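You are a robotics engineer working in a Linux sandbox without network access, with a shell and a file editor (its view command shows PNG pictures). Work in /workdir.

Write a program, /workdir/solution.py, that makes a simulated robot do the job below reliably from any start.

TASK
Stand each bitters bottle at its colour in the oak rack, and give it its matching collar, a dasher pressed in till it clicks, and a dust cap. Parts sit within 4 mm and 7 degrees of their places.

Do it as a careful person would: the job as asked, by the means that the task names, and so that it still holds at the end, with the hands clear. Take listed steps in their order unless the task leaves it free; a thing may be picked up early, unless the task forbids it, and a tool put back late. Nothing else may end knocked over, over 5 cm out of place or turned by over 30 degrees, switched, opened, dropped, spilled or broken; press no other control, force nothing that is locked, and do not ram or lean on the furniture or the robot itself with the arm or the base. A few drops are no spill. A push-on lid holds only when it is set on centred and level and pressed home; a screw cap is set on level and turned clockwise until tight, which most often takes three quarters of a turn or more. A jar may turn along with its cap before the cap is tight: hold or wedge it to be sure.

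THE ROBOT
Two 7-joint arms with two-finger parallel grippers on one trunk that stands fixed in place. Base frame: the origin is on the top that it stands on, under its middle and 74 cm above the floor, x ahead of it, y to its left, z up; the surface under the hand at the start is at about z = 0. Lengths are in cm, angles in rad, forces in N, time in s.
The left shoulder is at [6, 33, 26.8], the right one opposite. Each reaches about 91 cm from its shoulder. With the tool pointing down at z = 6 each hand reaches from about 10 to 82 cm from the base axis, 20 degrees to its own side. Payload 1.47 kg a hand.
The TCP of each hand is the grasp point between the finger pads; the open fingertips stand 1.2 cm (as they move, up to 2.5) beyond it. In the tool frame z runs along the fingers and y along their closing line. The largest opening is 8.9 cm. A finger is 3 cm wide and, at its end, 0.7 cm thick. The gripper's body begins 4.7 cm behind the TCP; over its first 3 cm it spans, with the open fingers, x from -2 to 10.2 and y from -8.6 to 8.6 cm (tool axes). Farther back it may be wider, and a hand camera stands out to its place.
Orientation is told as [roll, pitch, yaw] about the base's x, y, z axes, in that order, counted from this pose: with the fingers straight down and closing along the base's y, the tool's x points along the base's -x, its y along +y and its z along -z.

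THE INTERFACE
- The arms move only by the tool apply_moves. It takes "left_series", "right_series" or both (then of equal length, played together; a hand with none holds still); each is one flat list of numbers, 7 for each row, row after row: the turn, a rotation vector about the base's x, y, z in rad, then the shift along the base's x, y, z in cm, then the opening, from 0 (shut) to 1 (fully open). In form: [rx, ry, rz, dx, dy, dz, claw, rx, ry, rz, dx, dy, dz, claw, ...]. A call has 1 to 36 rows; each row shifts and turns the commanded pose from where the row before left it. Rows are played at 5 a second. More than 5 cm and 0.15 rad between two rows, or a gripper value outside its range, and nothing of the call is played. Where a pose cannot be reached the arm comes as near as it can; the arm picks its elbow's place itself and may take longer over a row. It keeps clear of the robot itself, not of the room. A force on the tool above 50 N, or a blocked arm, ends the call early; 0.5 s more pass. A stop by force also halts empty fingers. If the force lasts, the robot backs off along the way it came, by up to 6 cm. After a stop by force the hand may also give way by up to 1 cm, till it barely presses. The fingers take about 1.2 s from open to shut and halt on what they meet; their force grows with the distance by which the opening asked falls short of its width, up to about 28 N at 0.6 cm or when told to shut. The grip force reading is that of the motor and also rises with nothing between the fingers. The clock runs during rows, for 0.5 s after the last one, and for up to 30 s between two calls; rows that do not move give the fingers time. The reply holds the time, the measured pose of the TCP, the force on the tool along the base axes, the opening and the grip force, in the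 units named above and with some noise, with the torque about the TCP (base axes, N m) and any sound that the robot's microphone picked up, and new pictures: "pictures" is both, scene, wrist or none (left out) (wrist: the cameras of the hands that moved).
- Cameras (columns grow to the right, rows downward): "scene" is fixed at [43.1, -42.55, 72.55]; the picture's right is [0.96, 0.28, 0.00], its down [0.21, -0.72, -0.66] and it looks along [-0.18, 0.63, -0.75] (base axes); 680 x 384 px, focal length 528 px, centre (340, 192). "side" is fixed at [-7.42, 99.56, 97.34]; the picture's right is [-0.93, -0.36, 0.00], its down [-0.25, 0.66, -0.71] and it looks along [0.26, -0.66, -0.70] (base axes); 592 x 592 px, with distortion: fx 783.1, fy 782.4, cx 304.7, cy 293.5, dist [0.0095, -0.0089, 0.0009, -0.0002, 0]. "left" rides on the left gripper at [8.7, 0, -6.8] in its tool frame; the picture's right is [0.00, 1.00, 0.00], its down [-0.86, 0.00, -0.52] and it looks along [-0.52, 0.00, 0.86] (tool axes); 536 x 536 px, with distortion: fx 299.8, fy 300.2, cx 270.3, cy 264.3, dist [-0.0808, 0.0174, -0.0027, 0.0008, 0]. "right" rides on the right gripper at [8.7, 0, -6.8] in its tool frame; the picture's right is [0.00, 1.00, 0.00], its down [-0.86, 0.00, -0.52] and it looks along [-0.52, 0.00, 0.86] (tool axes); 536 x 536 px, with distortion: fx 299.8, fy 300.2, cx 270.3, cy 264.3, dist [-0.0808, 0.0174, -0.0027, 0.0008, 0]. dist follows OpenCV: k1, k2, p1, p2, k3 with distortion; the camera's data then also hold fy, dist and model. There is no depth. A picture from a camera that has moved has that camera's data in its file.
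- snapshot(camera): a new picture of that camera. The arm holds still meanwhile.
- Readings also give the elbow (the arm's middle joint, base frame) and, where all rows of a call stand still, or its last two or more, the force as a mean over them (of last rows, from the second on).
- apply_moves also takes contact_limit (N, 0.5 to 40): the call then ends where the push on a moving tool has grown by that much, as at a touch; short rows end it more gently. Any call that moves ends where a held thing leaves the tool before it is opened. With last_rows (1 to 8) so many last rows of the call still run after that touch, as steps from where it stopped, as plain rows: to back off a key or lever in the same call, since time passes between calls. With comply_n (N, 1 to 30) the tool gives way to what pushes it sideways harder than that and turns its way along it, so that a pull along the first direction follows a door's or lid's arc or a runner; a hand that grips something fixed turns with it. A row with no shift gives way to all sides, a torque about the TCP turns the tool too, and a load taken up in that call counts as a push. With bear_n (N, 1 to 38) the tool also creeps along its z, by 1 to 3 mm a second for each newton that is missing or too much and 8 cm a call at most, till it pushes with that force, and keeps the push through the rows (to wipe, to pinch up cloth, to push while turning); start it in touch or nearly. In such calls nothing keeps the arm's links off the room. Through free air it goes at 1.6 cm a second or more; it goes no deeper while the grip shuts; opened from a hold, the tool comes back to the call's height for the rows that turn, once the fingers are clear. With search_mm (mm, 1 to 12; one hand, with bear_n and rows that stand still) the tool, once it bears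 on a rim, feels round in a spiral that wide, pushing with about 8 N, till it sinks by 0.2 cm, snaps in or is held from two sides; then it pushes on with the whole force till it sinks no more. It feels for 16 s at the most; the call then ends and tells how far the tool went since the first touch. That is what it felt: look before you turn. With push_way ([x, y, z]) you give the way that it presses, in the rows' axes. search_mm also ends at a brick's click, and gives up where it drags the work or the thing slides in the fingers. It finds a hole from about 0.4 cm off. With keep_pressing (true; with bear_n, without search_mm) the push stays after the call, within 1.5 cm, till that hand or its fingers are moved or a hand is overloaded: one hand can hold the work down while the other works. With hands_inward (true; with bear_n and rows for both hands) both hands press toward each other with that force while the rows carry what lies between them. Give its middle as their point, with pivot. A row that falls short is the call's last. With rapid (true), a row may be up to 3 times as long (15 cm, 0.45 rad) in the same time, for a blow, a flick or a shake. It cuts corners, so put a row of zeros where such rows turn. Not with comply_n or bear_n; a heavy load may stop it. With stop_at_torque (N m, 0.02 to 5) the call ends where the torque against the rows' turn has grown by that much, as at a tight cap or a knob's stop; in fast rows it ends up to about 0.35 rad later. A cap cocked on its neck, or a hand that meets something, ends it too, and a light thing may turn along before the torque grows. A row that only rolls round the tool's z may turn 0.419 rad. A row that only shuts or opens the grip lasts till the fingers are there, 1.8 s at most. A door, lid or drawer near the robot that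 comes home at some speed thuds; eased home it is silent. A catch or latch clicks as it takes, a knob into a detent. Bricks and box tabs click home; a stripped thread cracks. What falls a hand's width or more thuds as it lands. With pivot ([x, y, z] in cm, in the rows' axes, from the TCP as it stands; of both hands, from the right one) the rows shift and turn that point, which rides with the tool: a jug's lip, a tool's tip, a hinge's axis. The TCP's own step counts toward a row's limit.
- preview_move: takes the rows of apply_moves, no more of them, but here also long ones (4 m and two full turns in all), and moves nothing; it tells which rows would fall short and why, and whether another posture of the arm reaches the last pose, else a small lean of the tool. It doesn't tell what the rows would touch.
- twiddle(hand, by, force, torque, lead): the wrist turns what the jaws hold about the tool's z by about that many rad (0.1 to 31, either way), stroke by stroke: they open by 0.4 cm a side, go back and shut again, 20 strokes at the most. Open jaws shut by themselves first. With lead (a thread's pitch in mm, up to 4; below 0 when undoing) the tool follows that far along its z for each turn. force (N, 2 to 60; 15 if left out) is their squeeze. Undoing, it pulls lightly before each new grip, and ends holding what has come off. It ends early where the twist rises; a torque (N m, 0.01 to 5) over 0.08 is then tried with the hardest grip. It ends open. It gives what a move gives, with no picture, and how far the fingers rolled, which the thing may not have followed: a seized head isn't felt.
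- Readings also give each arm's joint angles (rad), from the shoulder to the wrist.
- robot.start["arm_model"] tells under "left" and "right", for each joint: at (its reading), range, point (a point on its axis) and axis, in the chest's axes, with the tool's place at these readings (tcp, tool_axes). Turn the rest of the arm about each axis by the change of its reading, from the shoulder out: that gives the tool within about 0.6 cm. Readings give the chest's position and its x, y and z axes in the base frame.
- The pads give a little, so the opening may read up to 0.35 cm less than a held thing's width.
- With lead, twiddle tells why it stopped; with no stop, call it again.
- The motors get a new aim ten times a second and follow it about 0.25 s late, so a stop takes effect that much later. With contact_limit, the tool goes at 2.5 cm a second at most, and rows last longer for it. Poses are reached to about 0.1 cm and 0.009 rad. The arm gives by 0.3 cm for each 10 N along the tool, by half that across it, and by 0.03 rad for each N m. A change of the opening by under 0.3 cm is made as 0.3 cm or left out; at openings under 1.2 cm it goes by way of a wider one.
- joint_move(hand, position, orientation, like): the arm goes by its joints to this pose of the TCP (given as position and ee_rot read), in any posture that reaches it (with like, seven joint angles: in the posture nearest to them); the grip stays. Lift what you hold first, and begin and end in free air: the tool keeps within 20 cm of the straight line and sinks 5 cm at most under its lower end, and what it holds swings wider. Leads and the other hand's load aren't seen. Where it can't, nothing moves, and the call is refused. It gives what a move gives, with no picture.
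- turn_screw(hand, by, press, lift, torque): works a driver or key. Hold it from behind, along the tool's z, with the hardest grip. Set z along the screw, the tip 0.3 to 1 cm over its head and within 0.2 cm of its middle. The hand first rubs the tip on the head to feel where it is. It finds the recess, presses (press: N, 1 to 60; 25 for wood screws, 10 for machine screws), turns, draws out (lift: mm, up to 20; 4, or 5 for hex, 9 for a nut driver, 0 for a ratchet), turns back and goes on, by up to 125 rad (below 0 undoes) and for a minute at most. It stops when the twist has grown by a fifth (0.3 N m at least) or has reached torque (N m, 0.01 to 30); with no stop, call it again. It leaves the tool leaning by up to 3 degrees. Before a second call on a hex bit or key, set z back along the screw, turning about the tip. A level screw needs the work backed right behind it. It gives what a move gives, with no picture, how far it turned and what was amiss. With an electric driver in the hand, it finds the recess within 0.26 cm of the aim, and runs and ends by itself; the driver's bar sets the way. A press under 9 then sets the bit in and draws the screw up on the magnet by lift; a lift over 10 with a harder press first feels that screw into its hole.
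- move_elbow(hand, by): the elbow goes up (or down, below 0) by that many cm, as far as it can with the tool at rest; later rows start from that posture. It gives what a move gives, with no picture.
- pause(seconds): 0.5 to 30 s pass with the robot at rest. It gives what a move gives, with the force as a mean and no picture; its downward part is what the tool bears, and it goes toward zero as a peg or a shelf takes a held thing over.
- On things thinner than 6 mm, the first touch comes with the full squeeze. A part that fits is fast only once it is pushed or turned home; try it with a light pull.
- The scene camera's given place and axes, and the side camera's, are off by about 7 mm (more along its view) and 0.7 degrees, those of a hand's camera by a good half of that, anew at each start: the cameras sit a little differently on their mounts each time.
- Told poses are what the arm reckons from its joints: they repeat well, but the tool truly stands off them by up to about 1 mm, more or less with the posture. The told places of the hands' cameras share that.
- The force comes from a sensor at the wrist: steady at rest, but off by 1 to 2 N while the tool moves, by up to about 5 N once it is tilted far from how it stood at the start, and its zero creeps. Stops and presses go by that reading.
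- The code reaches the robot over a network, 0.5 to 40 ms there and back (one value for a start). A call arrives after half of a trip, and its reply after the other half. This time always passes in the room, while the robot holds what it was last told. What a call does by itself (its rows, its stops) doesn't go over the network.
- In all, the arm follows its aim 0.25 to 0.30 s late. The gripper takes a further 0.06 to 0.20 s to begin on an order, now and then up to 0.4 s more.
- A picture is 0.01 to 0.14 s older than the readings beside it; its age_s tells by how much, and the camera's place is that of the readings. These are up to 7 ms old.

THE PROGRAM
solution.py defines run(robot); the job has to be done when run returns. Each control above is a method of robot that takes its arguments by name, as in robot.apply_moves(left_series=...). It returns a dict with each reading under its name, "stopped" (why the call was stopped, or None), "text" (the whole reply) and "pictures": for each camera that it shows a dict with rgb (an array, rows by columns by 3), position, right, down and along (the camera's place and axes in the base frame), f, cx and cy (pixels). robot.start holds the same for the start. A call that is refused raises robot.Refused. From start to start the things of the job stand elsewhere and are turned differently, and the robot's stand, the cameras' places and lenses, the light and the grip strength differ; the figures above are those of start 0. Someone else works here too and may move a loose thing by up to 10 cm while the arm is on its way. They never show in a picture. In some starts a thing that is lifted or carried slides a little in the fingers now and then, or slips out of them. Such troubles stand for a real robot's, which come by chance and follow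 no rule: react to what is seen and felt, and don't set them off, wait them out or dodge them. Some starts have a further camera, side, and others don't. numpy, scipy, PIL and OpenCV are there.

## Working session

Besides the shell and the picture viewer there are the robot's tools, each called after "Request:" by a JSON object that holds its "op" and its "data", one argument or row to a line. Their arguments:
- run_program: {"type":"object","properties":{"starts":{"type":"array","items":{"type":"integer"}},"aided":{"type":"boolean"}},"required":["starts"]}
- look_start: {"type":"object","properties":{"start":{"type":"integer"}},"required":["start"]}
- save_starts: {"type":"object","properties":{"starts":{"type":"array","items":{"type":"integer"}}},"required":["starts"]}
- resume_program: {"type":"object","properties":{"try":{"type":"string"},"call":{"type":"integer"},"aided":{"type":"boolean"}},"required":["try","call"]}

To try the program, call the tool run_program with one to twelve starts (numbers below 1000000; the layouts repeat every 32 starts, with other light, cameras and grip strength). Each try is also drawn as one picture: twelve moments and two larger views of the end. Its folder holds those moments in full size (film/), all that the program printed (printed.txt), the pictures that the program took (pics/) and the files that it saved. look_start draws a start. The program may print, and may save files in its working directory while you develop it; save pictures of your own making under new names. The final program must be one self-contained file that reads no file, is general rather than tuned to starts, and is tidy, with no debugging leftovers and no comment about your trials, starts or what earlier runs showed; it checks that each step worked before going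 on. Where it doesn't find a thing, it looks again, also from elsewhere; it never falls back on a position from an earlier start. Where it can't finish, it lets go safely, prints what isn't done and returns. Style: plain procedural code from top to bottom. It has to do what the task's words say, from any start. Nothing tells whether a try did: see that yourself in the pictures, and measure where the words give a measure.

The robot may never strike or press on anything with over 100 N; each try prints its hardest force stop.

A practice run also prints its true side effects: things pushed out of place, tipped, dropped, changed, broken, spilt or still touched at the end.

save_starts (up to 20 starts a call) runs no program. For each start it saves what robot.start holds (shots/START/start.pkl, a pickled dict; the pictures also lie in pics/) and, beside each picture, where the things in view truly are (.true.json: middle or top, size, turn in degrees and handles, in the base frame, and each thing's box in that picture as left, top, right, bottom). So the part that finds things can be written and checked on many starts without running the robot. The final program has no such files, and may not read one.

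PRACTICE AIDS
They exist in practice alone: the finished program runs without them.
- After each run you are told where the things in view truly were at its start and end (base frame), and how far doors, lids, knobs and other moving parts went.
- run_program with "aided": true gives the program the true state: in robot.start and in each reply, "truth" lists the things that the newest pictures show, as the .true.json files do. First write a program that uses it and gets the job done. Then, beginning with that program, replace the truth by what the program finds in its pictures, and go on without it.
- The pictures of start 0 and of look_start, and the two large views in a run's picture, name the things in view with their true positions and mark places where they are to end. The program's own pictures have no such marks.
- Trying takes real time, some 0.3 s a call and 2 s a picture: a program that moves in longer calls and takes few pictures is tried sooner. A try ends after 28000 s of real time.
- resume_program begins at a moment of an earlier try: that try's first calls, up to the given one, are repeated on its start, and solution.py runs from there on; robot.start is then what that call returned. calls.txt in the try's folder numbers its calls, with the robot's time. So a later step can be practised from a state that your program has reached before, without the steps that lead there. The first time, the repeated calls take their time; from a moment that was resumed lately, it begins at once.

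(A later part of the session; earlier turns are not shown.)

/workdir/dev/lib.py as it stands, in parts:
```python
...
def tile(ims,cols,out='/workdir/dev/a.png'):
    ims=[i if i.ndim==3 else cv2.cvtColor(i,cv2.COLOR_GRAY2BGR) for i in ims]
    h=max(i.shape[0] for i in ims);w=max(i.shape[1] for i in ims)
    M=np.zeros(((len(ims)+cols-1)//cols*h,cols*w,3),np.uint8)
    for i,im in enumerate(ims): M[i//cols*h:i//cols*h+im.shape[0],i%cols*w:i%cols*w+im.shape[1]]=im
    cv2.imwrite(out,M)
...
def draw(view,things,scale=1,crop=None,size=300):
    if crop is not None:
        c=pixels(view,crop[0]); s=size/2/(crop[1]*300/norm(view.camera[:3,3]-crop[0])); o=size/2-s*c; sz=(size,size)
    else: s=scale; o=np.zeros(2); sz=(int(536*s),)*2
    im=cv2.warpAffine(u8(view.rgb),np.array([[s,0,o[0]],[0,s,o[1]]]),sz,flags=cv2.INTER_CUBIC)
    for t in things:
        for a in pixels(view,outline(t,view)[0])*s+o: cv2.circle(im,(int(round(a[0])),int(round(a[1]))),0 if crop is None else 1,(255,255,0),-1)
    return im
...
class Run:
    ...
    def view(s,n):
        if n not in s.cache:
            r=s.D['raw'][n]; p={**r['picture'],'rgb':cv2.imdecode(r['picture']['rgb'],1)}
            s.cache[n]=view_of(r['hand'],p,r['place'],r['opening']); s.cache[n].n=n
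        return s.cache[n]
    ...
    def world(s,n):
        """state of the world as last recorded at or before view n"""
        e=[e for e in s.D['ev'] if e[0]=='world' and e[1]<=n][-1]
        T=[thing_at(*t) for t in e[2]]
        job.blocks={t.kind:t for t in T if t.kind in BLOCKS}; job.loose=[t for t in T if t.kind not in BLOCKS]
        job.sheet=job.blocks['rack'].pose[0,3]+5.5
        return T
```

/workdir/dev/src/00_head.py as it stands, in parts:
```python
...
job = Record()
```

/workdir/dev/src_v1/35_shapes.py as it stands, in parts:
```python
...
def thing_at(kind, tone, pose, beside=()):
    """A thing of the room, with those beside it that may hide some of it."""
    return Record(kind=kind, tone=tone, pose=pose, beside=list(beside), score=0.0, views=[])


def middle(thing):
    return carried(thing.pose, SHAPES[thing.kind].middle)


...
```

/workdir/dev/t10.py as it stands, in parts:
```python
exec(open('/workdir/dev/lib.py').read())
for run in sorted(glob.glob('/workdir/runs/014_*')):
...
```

```bash
cd /workdir; cat > dev/t11.py <<'E'
exec(open('/workdir/dev/lib.py').read())
ims=[]
for run,ns in (('014_start23',(58,88)),('014_start28',(41,65)),('014_start6',(23,)),('014_start14',(41,53,54)),('014_start8',(59,))):
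    R=Run(run)
    for e in R.D['ev']:
        if e[0]=='grip' and e[1] in ns:
            v=R.view(e[1]); was=thing_at(e[2],e[3],e[5]); got=thing_at(e[2],e[3],e[4])
            v2=Record(**{**vars(v),'rgb':v.rgb**0.6*(0.75+0.25*v.clear[...,None])})
            a=draw(v2,[was],crop=(middle(was),2.4 if e[2]!='bottle' else 6),size=380); b=draw(v2,[got],crop=(middle(was),2.4 if e[2]!='bottle' else 6),size=380)
            m=(b==(255,255,0)).all(2); a[m]=(0,0,255); cv2.putText(a,f'{run[4:]} {e[1]}',(5,20),0,0.6,(0,0,255),2); ims.append(a)
tile(ims,3)
E
python3 dev/t11.py; grep -n -B6 -A3 "grip held=collar/red" runs/014_start28/trace.txt | cut -c1-230;  grep -n -B2 -A7 "grip held=dasher.*d=\[-0.08,-0.01,0.43" runs/014_start14/trace.txt | cut -c1-200
```

```text
95-[417|243] try kind=collar colour=red attempt=0 part=collar/red@[35.56,23.75,2.45]as0.78
96-[417|243] examine views40-40 0s True collar/red@[35.56,23.75,2.45]as0.78
97-[417|245] plan hold=cost0.51 z[0.0,-0.0,-1.0] x[0.5,-0.87,0.0] grip[0.0,-0.0,2.73][0.0,-0.0,-1.0] w2.9/4.3
98-[426|248] last target=collar/red@[35.56,23.75,2.45]as0.77 d=[0.0,0.0,0.0] r=[0.0,0.0,0.0]
99-[434|254] pick views40-41 10s True left collar/red@[35.57,23.8,2.45]as0.77 w2.85
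100-[438|256] carry views41-41 3s True z[0.0,0.0,-1.0] x[0.86,-0.5,0.0]
101:[439|257] grip held=collar/red@[46.74,37.56,16.55]as0.65 local=0.65 d=[-0.08,0.0,-0.25] r=[0.0,-2.0,0.0]
102-[439|257] seat target=bottle/red@[46.8,37.52,6.41]as0.61 d=[-0.06,-0.04,0.01] r=[-0.0,-0.0,0.0]
103-[447|261] probe kind=collar number=0 height=-0.11 touched=True
104-[451|264] sits target=collar/red@[46.87,37.47,9.88]as0.71 d=[0.01,-0.09,-0.02] r=[0.0,0.0,0.0]
106-[427|247] pick views40-41 10s True left dasher/cork@[28.99,15.54,2.53]as0.70 w2.55
107-[431|249] carry views41-41 3s True z[-0.0,-0.0,-1.0] x[0.97,0.26,-0.0]
108:[432|250] grip held=dasher/cork@[46.37,0.55,17.06]as0.70 local=0.35 d=[-0.08,-0.01,0.43] r=[-0.0,0.0,0.0]
109-[432|250] seat target=bottle/purple@[46.44,0.64,6.43]as0.58 d=[-0.1,0.01,0.03] r=[-0.0,-0.0,0.0]
110-[438|254] probe kind=dasher number=0 height=0.08 touched=True
111-[442|257] sits target=dasher/cork@[46.39,0.55,12.34]as0.66 d=[-0.15,-0.08,0.0] r=[-0.0,-0.0,0.0]
112-[450|265] push force=[0.2,0.3,0.7]
113-[451|266] push force=[-0.2,0.4,3.8]
114-[452|267] push force=[-0.4,0.1,6.5]
115-[453|268] push force=[-1.3,0.5,10.2]
```

View /workdir/dev/a.png

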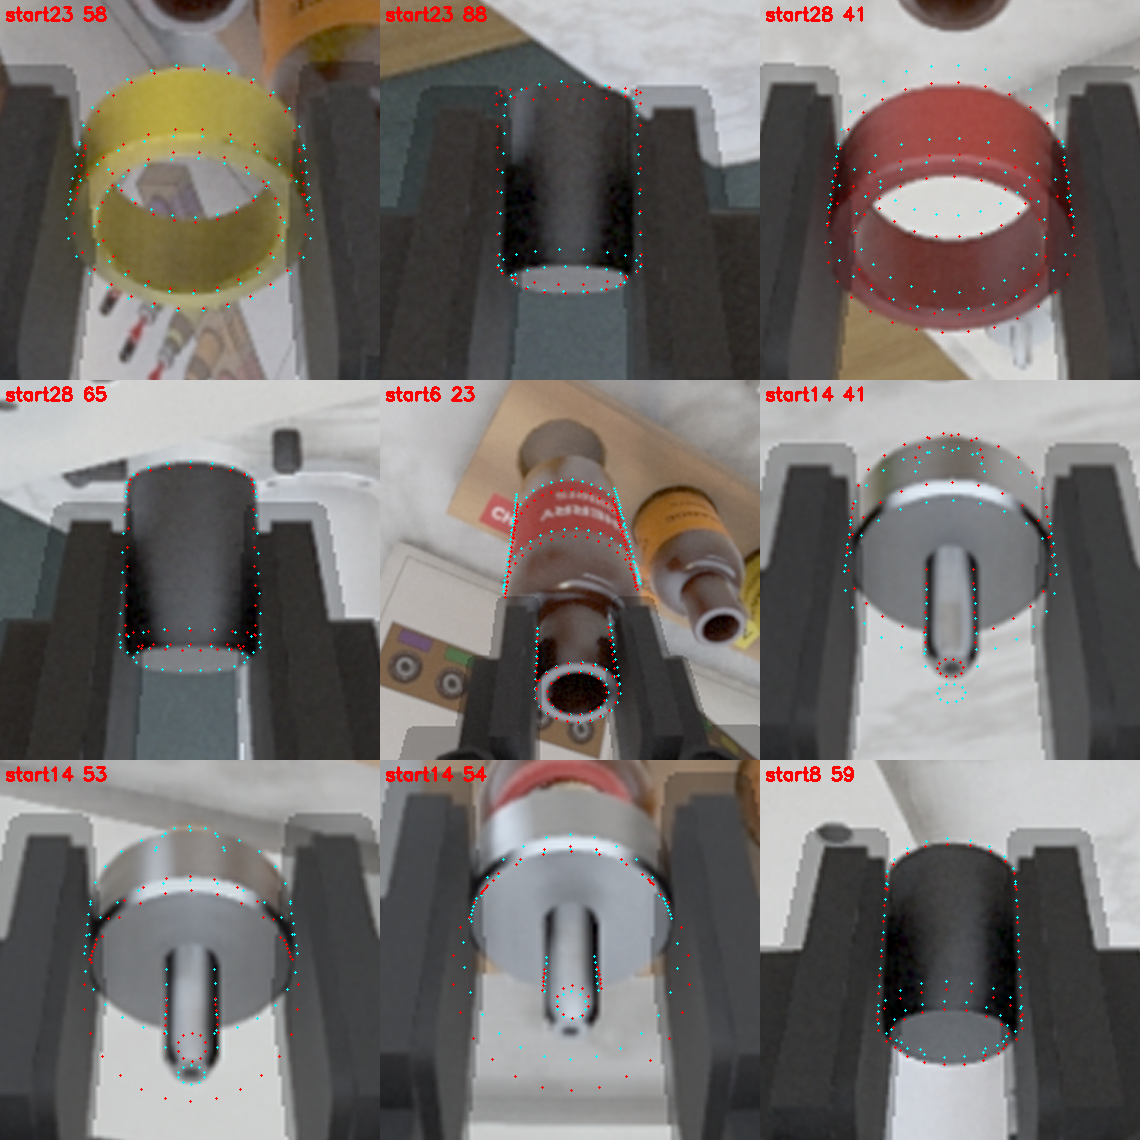

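```bash
cd /workdir; awk '/try kind=cap colour=purple attempt=0/,/plan hold/' runs/014_start28/trace.txt | cut -c1-200 | sed 's/^\[[0-9|]*\]//; s/rows\? [0-9, -]*//g' | sort | uniq -c | sort -rn | head -12; echo; awk '/^\[2666\|/,/^\[2760/' runs/014_start16/trace.txt | cut -c1-200 | head -24; grep -h preview runs/014_start*/trace.txt | sed 's/^\[[0-9|]*\]//; s/[0-9]\+\( cm\|\.[0-9]*\)/N/g; s/rows\? [0-9, -]*//g' | cut -c1-110 | sort | uniq -c | sort -rn | head -14
```

```text
      4    preview ["(: the arm would meet the robot's body; short by 5.1 cm and 0.0 rad; another posture of the arm reaches the last pose)"]
      4    preview ["(: the arm would meet the robot's body; short by 4.7 cm and 0.0 rad; another posture of the arm reaches the last pose)"]
      3    preview ["(: the arm would meet the robot's body; short by 4.4 cm and 0.0 rad; another posture of the arm reaches the last pose)"]
      2    preview ["(: the arm would meet the robot's body; short by 7.5 cm and 0.0 rad; another posture of the arm reaches the last pose)"]
      2    preview ["(: the arm would meet the robot's body; short by 4.9 cm and 0.0 rad; another posture of the arm reaches the last pose)"]
      2    preview ["(: the arm would meet the robot's body; short by 3.9 cm and 0.0 rad; no clear posture reaches the last pose from here)"]
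      2    preview ["(: the arm would meet the robot's body; short by 2.6 cm and 0.0 rad; no clear posture reaches the last pose from here)"]
      1  try kind=cap colour=purple attempt=0 part=cap/black@[15.11,30.42,1.1]as0.81
      1  plan hold=None
      1  examine views61-61 0s True cap/black@[15.11,30.42,1.1]as0.81
      1    preview ["(: the arm would meet the robot's body; short by 7.0 cm and 0.0 rad; another posture of the arm reaches the last pose)"]
      1    preview ["(: the arm would meet the robot's body; short by 3.6 cm and 0.0 rad; no clear posture reaches the last pose from here)"]

[2666|1523] survey views302-312 29s wanted {} odd: cap/black@[15.22,29.92,0.84]a[-0.98,-0.19,0.0]s0.81
[2666|1523] try kind=cap colour=orange attempt=0 part=cap/black@[15.22,29.92,0.84]a[-0.98,-0.19,0.0]s0.81
[2680|1530]   preview ["row 8 (row 8: the arm would meet the robot's body; short by 4.1 cm and 0.0 rad; no clear posture reaches the last pose from here)"]
[2686|1533] examine views312-315 12s True cap/black@[15.33,29.93,0.82]a[-0.98,-0.22,-0.02]s0.61
[2689|1536]   jm [ 1.6 -0.9 -0.7  2.3 -0.5  1.6  0.6]
[2691|1536] way votes=2.83
[2691|1536] plan hold=None
[2691|1537]   preview ["row 7 (row 7: the arm would meet the robot's body; short by 3.7 cm and 0.0 rad; no clear posture reaches the last pose from here)"]
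[2691|1538]   preview ["row 11 (row 11: the arm would meet the robot's body; short by 2.0 cm and 0.0 rad; no clear posture reaches the last pose from here)"]
[2691|1539]   preview ["row 5, 6, 7 (row 5: the arm would meet the robot's body; short by 0.9 cm and 0.035 rad; no clear posture reaches the last pose from here)"]
[2691|1540]   preview ["row 10, 11 (row 10: the arm would meet the robot's body; short by 10.9 cm and 0.0 rad; no clear posture reaches the last pose from here)"]
[2691|1541]   preview ["row 11 (row 11: the arm would meet the robot's body; short by 3.5 cm and 0.0 rad; no clear posture reaches the last pose from here)"]
[2703|1546]   jm [ 0.6 -0.6  0.   2.4  0.   1.4 -0. ]
[2704|1547]   preview ["row 9 (row 9: the arm would meet the robot's body; short by 3.7 cm and 0.0 rad; no clear posture reaches the last pose from here)"]
[2704|1548]   preview ["row 7, 8, 9 (row 7: the arm would meet the robot's body; short by 1.3 cm and 0.017 rad; no clear posture reaches the last pose from here)"]
[2704|1549]   preview ['row 6, 7, 8 (row 6: the arm would meet the other arm; short by 7.3 cm and 0.192 rad; no clear posture reaches the last pose from here)']
[2704|1550]   preview ["row 8, 9, 10 (row 8: the arm would meet the robot's body; short by 1.6 cm and 0.052 rad; no clear posture reaches the last pose from here)"]
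[2704|1551]   preview ["row 7, 8, 9 (row 7: the arm would meet the robot's body; short by 0.4 cm and 0.017 rad; no clear posture reaches the last pose from here)"]
[2704|1551] bring_nearer views315-315 13s None
[2704|1551] try kind=cap colour=orange attempt=1 part=cap/black@[15.33,29.93,0.82]a[-0.98,-0.22,-0.02]s0.61
[2720|1560]   preview ["row 8 (row 8: the arm would meet the robot's body; short by 4.0 cm and 0.0 rad; no clear posture reaches the last pose from here)"]
[2725|1563] examine views315-318 13s True cap/black@[15.29,29.94,0.83]a[-0.97,-0.23,-0.03]s0.59
[2725|1563] way votes=2.84
[2725|1563] plan hold=None
   1274    preview ["(: the arm would meet the robot's body; short by N cm and N rad; no clear posture reaches the las
    962    preview ["(: the arm would meet the robot's body; short by N cm and N rad; another posture of the arm reach
    154    preview ['(: the arm would meet the other arm; short by N cm and N rad; no clear posture reaches the last p
     10    preview ['(: joint 6, 7 at its end (1 is at the shoulder); short by N cm and N rad; another posture of the 
      5    preview ['(: joint 2, 4 at its end (1 is at the shoulder); short by N cm and N rad; another posture of the 
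      4    preview ['(: the arm would meet the other arm; short by N cm and N rad; another posture of the arm reaches 
      3    preview ['(: joint 5, 6 at its end (1 is at the shoulder); short by N cm and N rad; another posture of the 
      2    preview ['(: joint 4 at its end (1 is at the shoulder); short by N cm and N rad; no clear posture reaches t
      1    preview ['(: joint 7 at its end (1 is at the shoulder); short by N cm and N rad; no clear posture reaches t
      1    preview ['(: joint 4, 7 at its end (1 is at the shoulder); short by N cm and N rad; no clear posture reache
      1    preview ['(: joint 2, 4 at its end (1 is at the shoulder); short by N cm and N rad; no clear posture reache
      1    preview ['(: joint 1, 4 at its end (1 is at the shoulder); short by N cm and N rad; no clear posture reache
```

```bash
cd /workdir; cat > dev/t12.py <<'E'
exec(open('/workdir/dev/lib.py').read())
ims=[]
for run,ns,c in (('014_start16',(67,68,69,74,75,76),(15.7,26.3,0.8)),('014_start6',(98,99,100),(19.2,15.5,.8)),('014_start28',(98,99,100),(18.2,41.6,.8))):
    R=Run(run); R.world(10); 
    for n in ns:
        v=R.view(n); v2=Record(**{**vars(v),'rgb':v.rgb**0.7*(0.75+0.25*v.clear[...,None])})
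        a=draw(v2,[t for t in job.loose if t.kind=='cap'],crop=(np.array(c),4.5),size=300); cv2.putText(a,f'{run[4:]} {n}',(5,20),0,0.6,(0,0,255),2); ims.append(a)
tile(ims,3)
E
python3 dev/t12.py
```

```text
(no output)
```

View /workdir/dev/a.png

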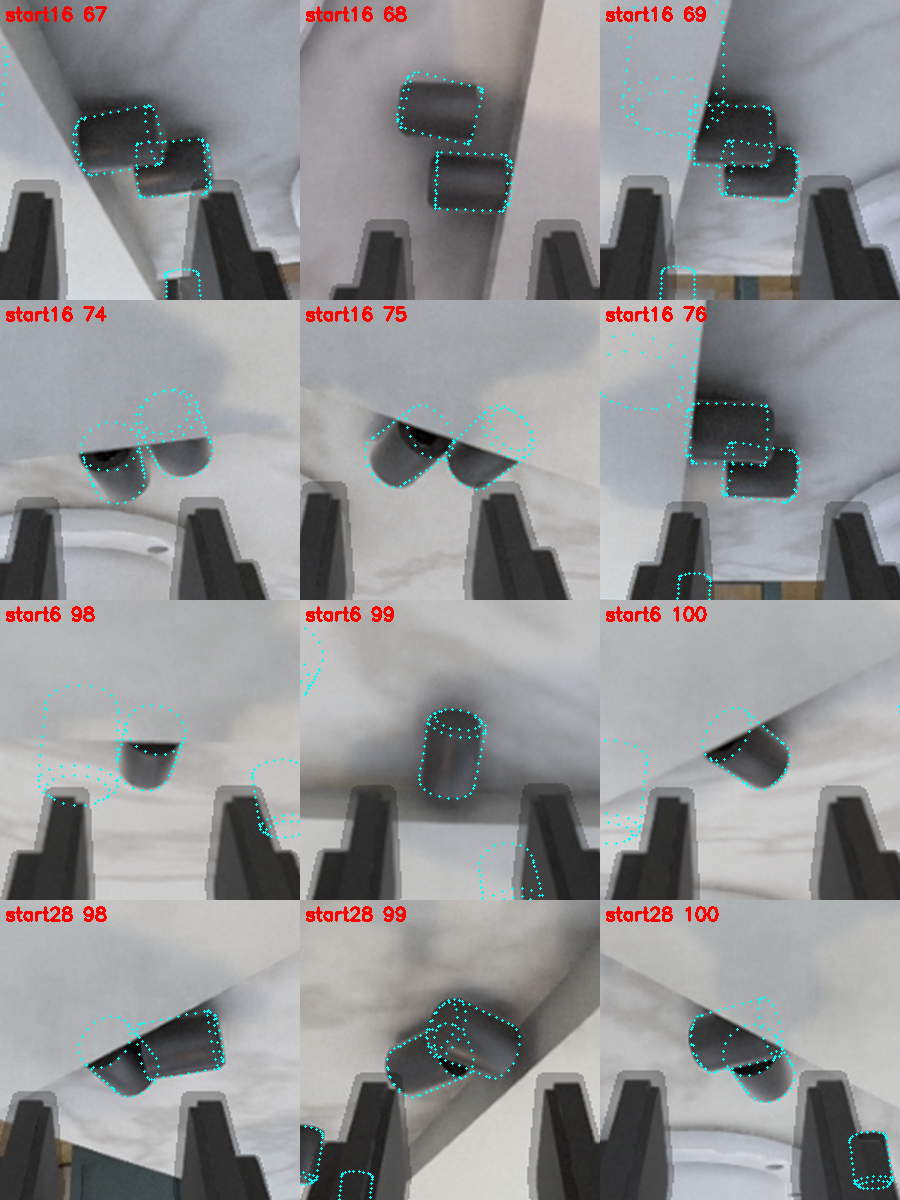

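```bash
cd /workdir/dev; wc -l src/*; cat src/00_head.py src/10_geom.py src/20_motion.py
```

```text
  103 src/00_head.py
   66 src/10_geom.py
  108 src/20_motion.py
  133 src/30_camera.py
  100 src/35_shapes.py
  163 src/40_match.py
   98 src/45_find.py
  182 src/50_plan.py
  155 src/60_look.py
  292 src/70_job.py
 1400 total
"""Builds the bitters set: bottles into the rack, then collars, dashers and dust caps.

Lengths are in cm, angles in rad, forces in N. A pose is a 4 x 4 matrix in the base frame. All parts
are round, so a part is told by the place of its origin and by its axis, which points up once it is fitted.
"""
from collections import Counter
from functools import lru_cache
from types import SimpleNamespace as Record

import cv2
import numpy as np
from numpy.linalg import inv, norm
from scipy.optimize import least_squares, linear_sum_assignment
from scipy.spatial.transform import Rotation

UP = np.array([0.0, 0.0, 1.0])

# The robot.
BASES = {'left': np.array([6.0, 33.0, 0.0]), 'right': np.array([6.0, -33.0, 0.0])}
DOWNWARD = np.diag([-1.0, 1.0, -1.0])
OPENING = 8.89
CAMERA_PLACE = np.array([8.7, 0.0, -6.8])
CAMERA_AXES = np.array([[0, 1, 0], [-0.8561, 0, -0.5169], [-0.5169, 0, 0.8561]]).T

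# Places for a hand as x, y, z, pitch and yaw: out of the way, ready for work, and for looking over the table.
PARKED = {'left': (20, 62, 32, 0, -0.5), 'right': (32, -40, 34, 0, -1.0)}
READY = {'left': (31, 16, 30, 0, np.pi - 0.6), 'right': (31, -16, 30, 0, np.pi + 0.6)}
POSTURE = [0.6, -0.6, 0, 2.4, 0, 1.35, 0]  # of either arm when ready
SURVEY = {
    'left': [(34, 46, 24, 0.5, -0.5), (32, 44, 24, 0, -1.6), (37, 34, 20, 0, -3.0), (37, 14, 22, 0, -3.3),
             (30, 8, 24, 0, -4.6), (32, -4, 26, 0.3, -4.0), (22, 2, 28, 0.5, -2.2), (40, 6, 26, 0.5, -1.3),
             (38, 24, 24, 0.5, -1.0), (27, 30, 20, 0.2, -1.2)],
    'right': [(34, -4, 26, 0.5, 0), (28, 10, 26, 0, -1.2), (38, 22, 24, 0, -2.8), (30, 6, 24, 0.4, -4.4)]}
CORNERS = [(37, 26), (37, 6), (20, 16), (20, 46), (38, 48), (28, -10), (10, -2), (48, -8), (6, 50), (36, -24)]

# Colours: hue and its tolerance in degrees, then the ranges of saturation and of brightness (white is 1).
COLOURS = ('red', 'orange', 'yellow', 'green', 'purple')
TONES = {'red': (2, 10, 0.45, 2, 0.45, 9), 'orange': (26, 7, 0.54, 2, 0.5, 9), 'yellow': (52, 11, 0.42, 2, 0.45, 9),
         'green': (120, 28, 0.25, 2, 0.25, 9), 'purple': (270, 22, 0.25, 2, 0.25, 9),
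         'black': (0, 999, -1, 0.24, -1, 0.45), 'cork': (31, 11, 0.22, 0.62, 0.45, 9),
         'copper': (15, 11, 0.3, 2, 0.55, 9), 'oak': (28, 8, 0.3, 0.56, 0.62, 9), 'pale': (0, 999, -1, 0.15, 0.8, 9)}

# Round things by the corners of their section (radius, height). The letters tell what a picture shows there:
# r a rim at the corner, w an outline of the wall up to the next corner, p the thing's colour on that wall.
SECTIONS = {
    'bottle': [(0, 0, ''), (2, 0, 'w'), (2, 2.65, 'rwp'), (2, 6.15, 'rw'), (2, 6.9, ''), (1.7, 7.45, ''),
               (0.98, 7.95, 'w'), (0.98, 10.4, 'r'), (0.7, 10.4, 'r'), (0.6, 8, ''), (0, 8, '')],
    'collar': [(1.12, 0, 'rp'), (1.45, 0, 'rwp'), (1.45, 1.3, 'rp'), (1.12, 1.3, 'r')],
    'dasher': [(0, -1.18, 'p'), (0.48, -1.18, 'rwp'), (0.56, -0.6, 'wp'), (0.56, 0, ''), (1.3, 0, 'rw'),
               (1.3, 0.95, 'r'), (0.29, 0.95, 'w'), (0.29, 2.4, ''), (0.15, 2.65, 'r'), (0, 2.65, '')],
    'cap': [(0.45, 0, 'p'), (0.85, 0, 'rwp'), (0.85, 2.05, 'r'), (0.68, 2.2, 'rp'), (0, 2.2, ''), (0, 1.9, ''),
            (0.45, 1.9, '')],
    'cup': [(0, 0, ''), (2.5, 0, 'rwp'), (2.88, 9.35, 'r'), (0, 9.35, '')]}
# The rises of the axis at which they can come to rest.
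RESTS = {'bottle': (np.pi / 2, 0), 'collar': (np.pi / 2, 0, 0.7), 'dasher': (0, 0.6, -0.6),
         'cap': (np.pi / 2, 0), 'cup': (np.pi / 2,)}

# The rack and the board that the dashers stand in, with the middles of their holes and labels.
BLOCKS = {'rack': np.array([34, 8.5, 3.4]), 'board': np.array([30, 15.5, 1.8])}
RACK_HOLES = np.array([[6.6 * k, 0.87, 3.4] for k in range(-2, 3)])
RACK_LABELS = np.array([[6.6 * k, -2.9, 3.4] for k in range(-2, 3)])
BOARD_HOLES = np.array([[6.0 * k, 0, 1.8] for k in range(-2, 3)])

# How much a pose may give when it is fitted to pictures: along x, y, z and about them.
STANDING = (1, 1, 0.01, 1e-4, 1e-4, 1e-4)
LYING = (1, 1, 0.1, 0.1, 0.1, 0.3)
FLAT = (1, 1, 0.01, 1e-4, 1e-4, 0.1)

# How a kind is looked for: by what (None is its colour), at which heights, how broad a patch, how far round
# the patch.
SEARCHES = {'bottle': (None, (2.5, 4.4), 1.0, 1.8), 'collar': (None, (1.0, 2.8, 4.4), 0.7, 1.2),
            'dasher': ('busy', (1.3, 3.1), 0.6, 1.0), 'cap': (None, (1.0, 2.8, 4.4), 0.35, 1.0),
            'cup': (None, (6.0,), 1.6, 2.0)}
# The agreement with the pictures from which a thing may be there, and from which it surely is.
LIKELY = {'bottle': 0.35, 'collar': 0.35, 'dasher': 0.24, 'cap': 0.45, 'cup': 0.4}
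SURE = {'bottle': 0.5, 'collar': 0.56, 'dasher': 0.36, 'cap': 0.62, 'cup': 0.6}

# What is to be found, by kind and colour.
PART_TONES = {'dasher': 'cork', 'cap': 'black'}
PARTS = {**{(kind, colour): 1 for kind in ('bottle', 'collar') for colour in COLOURS},
         **{sort: 5 for sort in reversed(PART_TONES.items())}}
CUPS = {('cup', 'copper'): 3}

# Handling. Where the pads may go: the width there, and from where to where along the axis.
GRIPS = {'bottle': [(2.04, 8.2, 10.4), (4.0, 3.0, 6.6)], 'collar': [(2.9, 0, 1.3)], 'dasher': [(2.6, 0, 0.95)],
         'cap': [(1.7, 0.7, 2.1)]}
SEATS = {'bottle': 1.2, 'collar': 9.25, 'dasher': 11.6, 'cap': 12.55}  # heights of the fitted parts' origins
ENTRIES = {'bottle': 2.2, 'collar': 2.35, 'dasher': 1.18, 'cap': 1.7}  # how far above that they begin to go in
SLACK = {'bottle': 0.0, 'collar': 0.4, 'dasher': 0.15, 'cap': 0.25}  # how far above it they may be let go
LAY_DOWN = {'bottle': (np.pi / 2,), 'collar': (np.pi / 2, 0), 'dasher': (0,), 'cap': (np.pi / 2, 0, -0.6)}
PROBES = [np.zeros(3)] + [radius * np.array([np.cos(angle), np.sin(angle), 0]) for radius, angles in (
    (0.14, np.array([0, 2, 4, 1, 3, 5]) * np.pi / 3), (0.28, np.arange(9) * 8 * np.pi / 9)) for angle in angles]
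HOVER = 4.0
COLUMNS = [(6, 33, 5.5), (6, -33, 5.5), (-1, 0, 6.5)]  # the arms' bases and the mast between them: x, y, radius

SIGHT = np.geomspace(0.1, 8, 16)  # steps along a line of sight
FAR = 3.0  # gaps are reckoned up to this
CELL = 0.25  # of the maps of the table
MAP_X, MAP_Y = np.arange(0, 58, CELL), np.arange(-28, 68, CELL)

job = Record()


# ---------------------------------------------------------------- geometry


def turn(v):
    """Rotation matrix of a rotation vector."""
    return Rotation.from_rotvec(v).as_matrix()


def yawed(angle):
    return turn([0, 0, angle])


def turn_between(new, old):
    """Rotation vector that takes the axes old to the axes new."""
    return Rotation.from_matrix(new @ old.T).as_rotvec()


def unit(v):
    v = np.asarray(v, float)
    return v / (norm(v, axis=-1, keepdims=True) + 1e-12)


def swing(a, b):
    """The shortest rotation vector that takes direction a to direction b."""
    across = np.cross(a, b)
    if norm(across) < 1e-6 and np.dot(a, b) < 0:
        return np.pi * unit(np.cross(a, [0.6, 0.8, 0.01]))
    return unit(across) * np.arctan2(norm(across), np.dot(a, b))


def axes_along(axis):
    return turn(swing(UP, axis))


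def heading(angle, rise=0.0):
    return np.array([np.cos(angle) * np.cos(rise), np.sin(angle) * np.cos(rise), np.sin(rise)])


def grid(*steps):
    return np.stack(np.meshgrid(*steps, indexing='ij'), -1).reshape(-1, len(steps))


def apart(a, b):
    """Level distance between two points."""
    return float(np.hypot(a[0] - b[0], a[1] - b[1]))


def pose_of(place, axes):
    pose = np.eye(4)
    pose[:3, :3], pose[:3, 3] = axes, place
    return pose


def shifted(pose, by):
    return pose_of(pose[:3, 3] + by, pose[:3, :3])


def carried(pose, points):
    """Points given in the axes of a pose, in the frame that the pose stands in."""
    return np.asarray(points) @ pose[:3, :3].T + pose[:3, 3]


def station(x, y, z, pitch, yaw):
    return pose_of([x, y, z], yawed(yaw) @ turn([0, pitch, 0]) @ DOWNWARD)


# ---------------------------------------------------------------- moving the hands


def told_pose(hand):
    axes = Rotation.from_euler('xyz', job.reply[hand + '_ee_rot']).as_matrix() @ DOWNWARD
    return pose_of(job.reply[hand + '_position'], axes)


def width(hand):
    return job.reply[hand + '_grip_width']


def round_base(hand, pose):
    """A pose as the arm has it: bearing, radius, height, two angles of lean, and the spin of the wrist."""
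    x, y, z = pose[:3, 3] - BASES[hand]
    bearing = np.arctan2(y, x)
    axes = yawed(-bearing) @ pose[:3, :3] @ DOWNWARD
    lean = swing(UP, axes[:, 2])
    level = turn(-lean) @ axes
    return np.array([bearing, np.hypot(x, y), z, lean[0], lean[1], np.arctan2(-level[1, 0], level[0, 0]) % (2 * np.pi)])


def line(start, end):
    """The straight way between two poses, as a function of 0 to 1."""
    spin, shift = turn_between(end[:3, :3], start[:3, :3]), end[:3, 3] - start[:3, 3]
    return lambda t: pose_of(start[:3, 3] + t * shift, turn(t * spin) @ start[:3, :3])


def arc(hand, start, end):
    """The way between two poses round the arm's base. The tool straightens up between two different leans."""
    first, last = round_base(hand, start), round_base(hand, end)
    if not 0.6 < first[5] < 2 * np.pi - 0.6 and np.allclose(start[:3, :3], job.aim[hand][:3, :3], atol=0.02):
        wrist = job.reply[hand + '_joint angles'][6] * (1 if hand == 'left' else -1)
        first[5] += 2 * np.pi * np.round((np.pi - wrist - first[5]) / (2 * np.pi))

    def pose_at(t):
        bearing, radius, z, lean_x, lean_y, spin = first + t * (last - first)
        if norm(last[3:5] - first[3:5]) > 0.5:
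            lean_x, lean_y = abs(2 * t - 1) * (first if t < 0.5 else last)[3:5]
        axes = yawed(bearing) @ turn([lean_x, lean_y, 0]) @ yawed(-spin) @ DOWNWARD
        return pose_of(BASES[hand] + radius * heading(bearing) + z * UP, axes)
    return pose_at


def rows_through(start, poses):
    return np.array([[*turn_between(b[:3, :3], a[:3, :3]), *(b[:3, 3] - a[:3, 3])] for a, b in zip([start] + poses, poses)])


def length(way):
    """How many rows a way takes at full speed."""
    rows = rows_through(way(0), [way(t) for t in np.arange(1, 9) / 8])
    return 8 * max(norm(rows[:, :3], axis=1).max() / 0.135, norm(rows[:, 3:], axis=1).max() / 4.4)


def paced(way, speed):
    """The poses of a way, one for each row, with a gentle start and stop."""
    count = int(length(way) / speed) + 3
    steps = np.minimum(1, np.minimum(np.arange(1, count + 1), np.arange(count, 0, -1)) / 2.5)
    return [way(t) for t in np.cumsum(steps) / steps.sum()]


def series(hand, poses):
    rows = rows_through(job.aim[hand], poses)
    return {hand + '_series': np.c_[rows, np.full(len(rows), job.claw[hand])].ravel().tolist()}


def play(hand, poses, **options):
    """Sends a hand through poses. Tells whether it came to the last one."""
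    for first in range(0, len(poses), 36):
        batch = poses[first:first + 36]
        try:
            job.reply = job.robot.apply_moves(**series(hand, batch), **options)
        except job.robot.Refused:
            return False
        job.aim[hand] = batch[-1]
        job.clicked |= any(line.startswith('heard') and ('snap' in line or 'click' in line)
                           for line in job.reply['text'].splitlines())
        if job.reply['stopped'] or norm(told_pose(hand)[:3, 3] - batch[-1][:3, 3]) > 0.6:
            job.aim[hand] = told_pose(hand)
            return False
    return True


def follow(hand, ways, speed=1.0, **options):
    poses = [pose for way in ways if length(way) > 1e-3 for pose in paced(way, speed)]
    return play(hand, poses + [ways[-1](1)], **options)


def glide(hand, pose, speed=0.5, **options):
    return follow(hand, [line(job.aim[hand], pose)], speed, **options)


def set_jaws(hand, opening):
    job.claw[hand] = float(np.clip(opening / OPENING, 0, 1))
    play(hand, [job.aim[hand]] * 2)


def in_reach(hand, ways):
    """Asks the robot whether the hand can follow these ways from where it is."""
    shares = [max(1, round(min(length(way) / 2.5, 34 / len(ways)))) for way in ways]
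    poses = [way(step / count) for way, count in zip(ways, shares) for step in range(1, count + 1)]
    try:
        reply = job.robot.preview_move(**series(hand, poses[:36]))
    except job.robot.Refused:
        return False
    return hand + ' hand would fall short' not in reply
```

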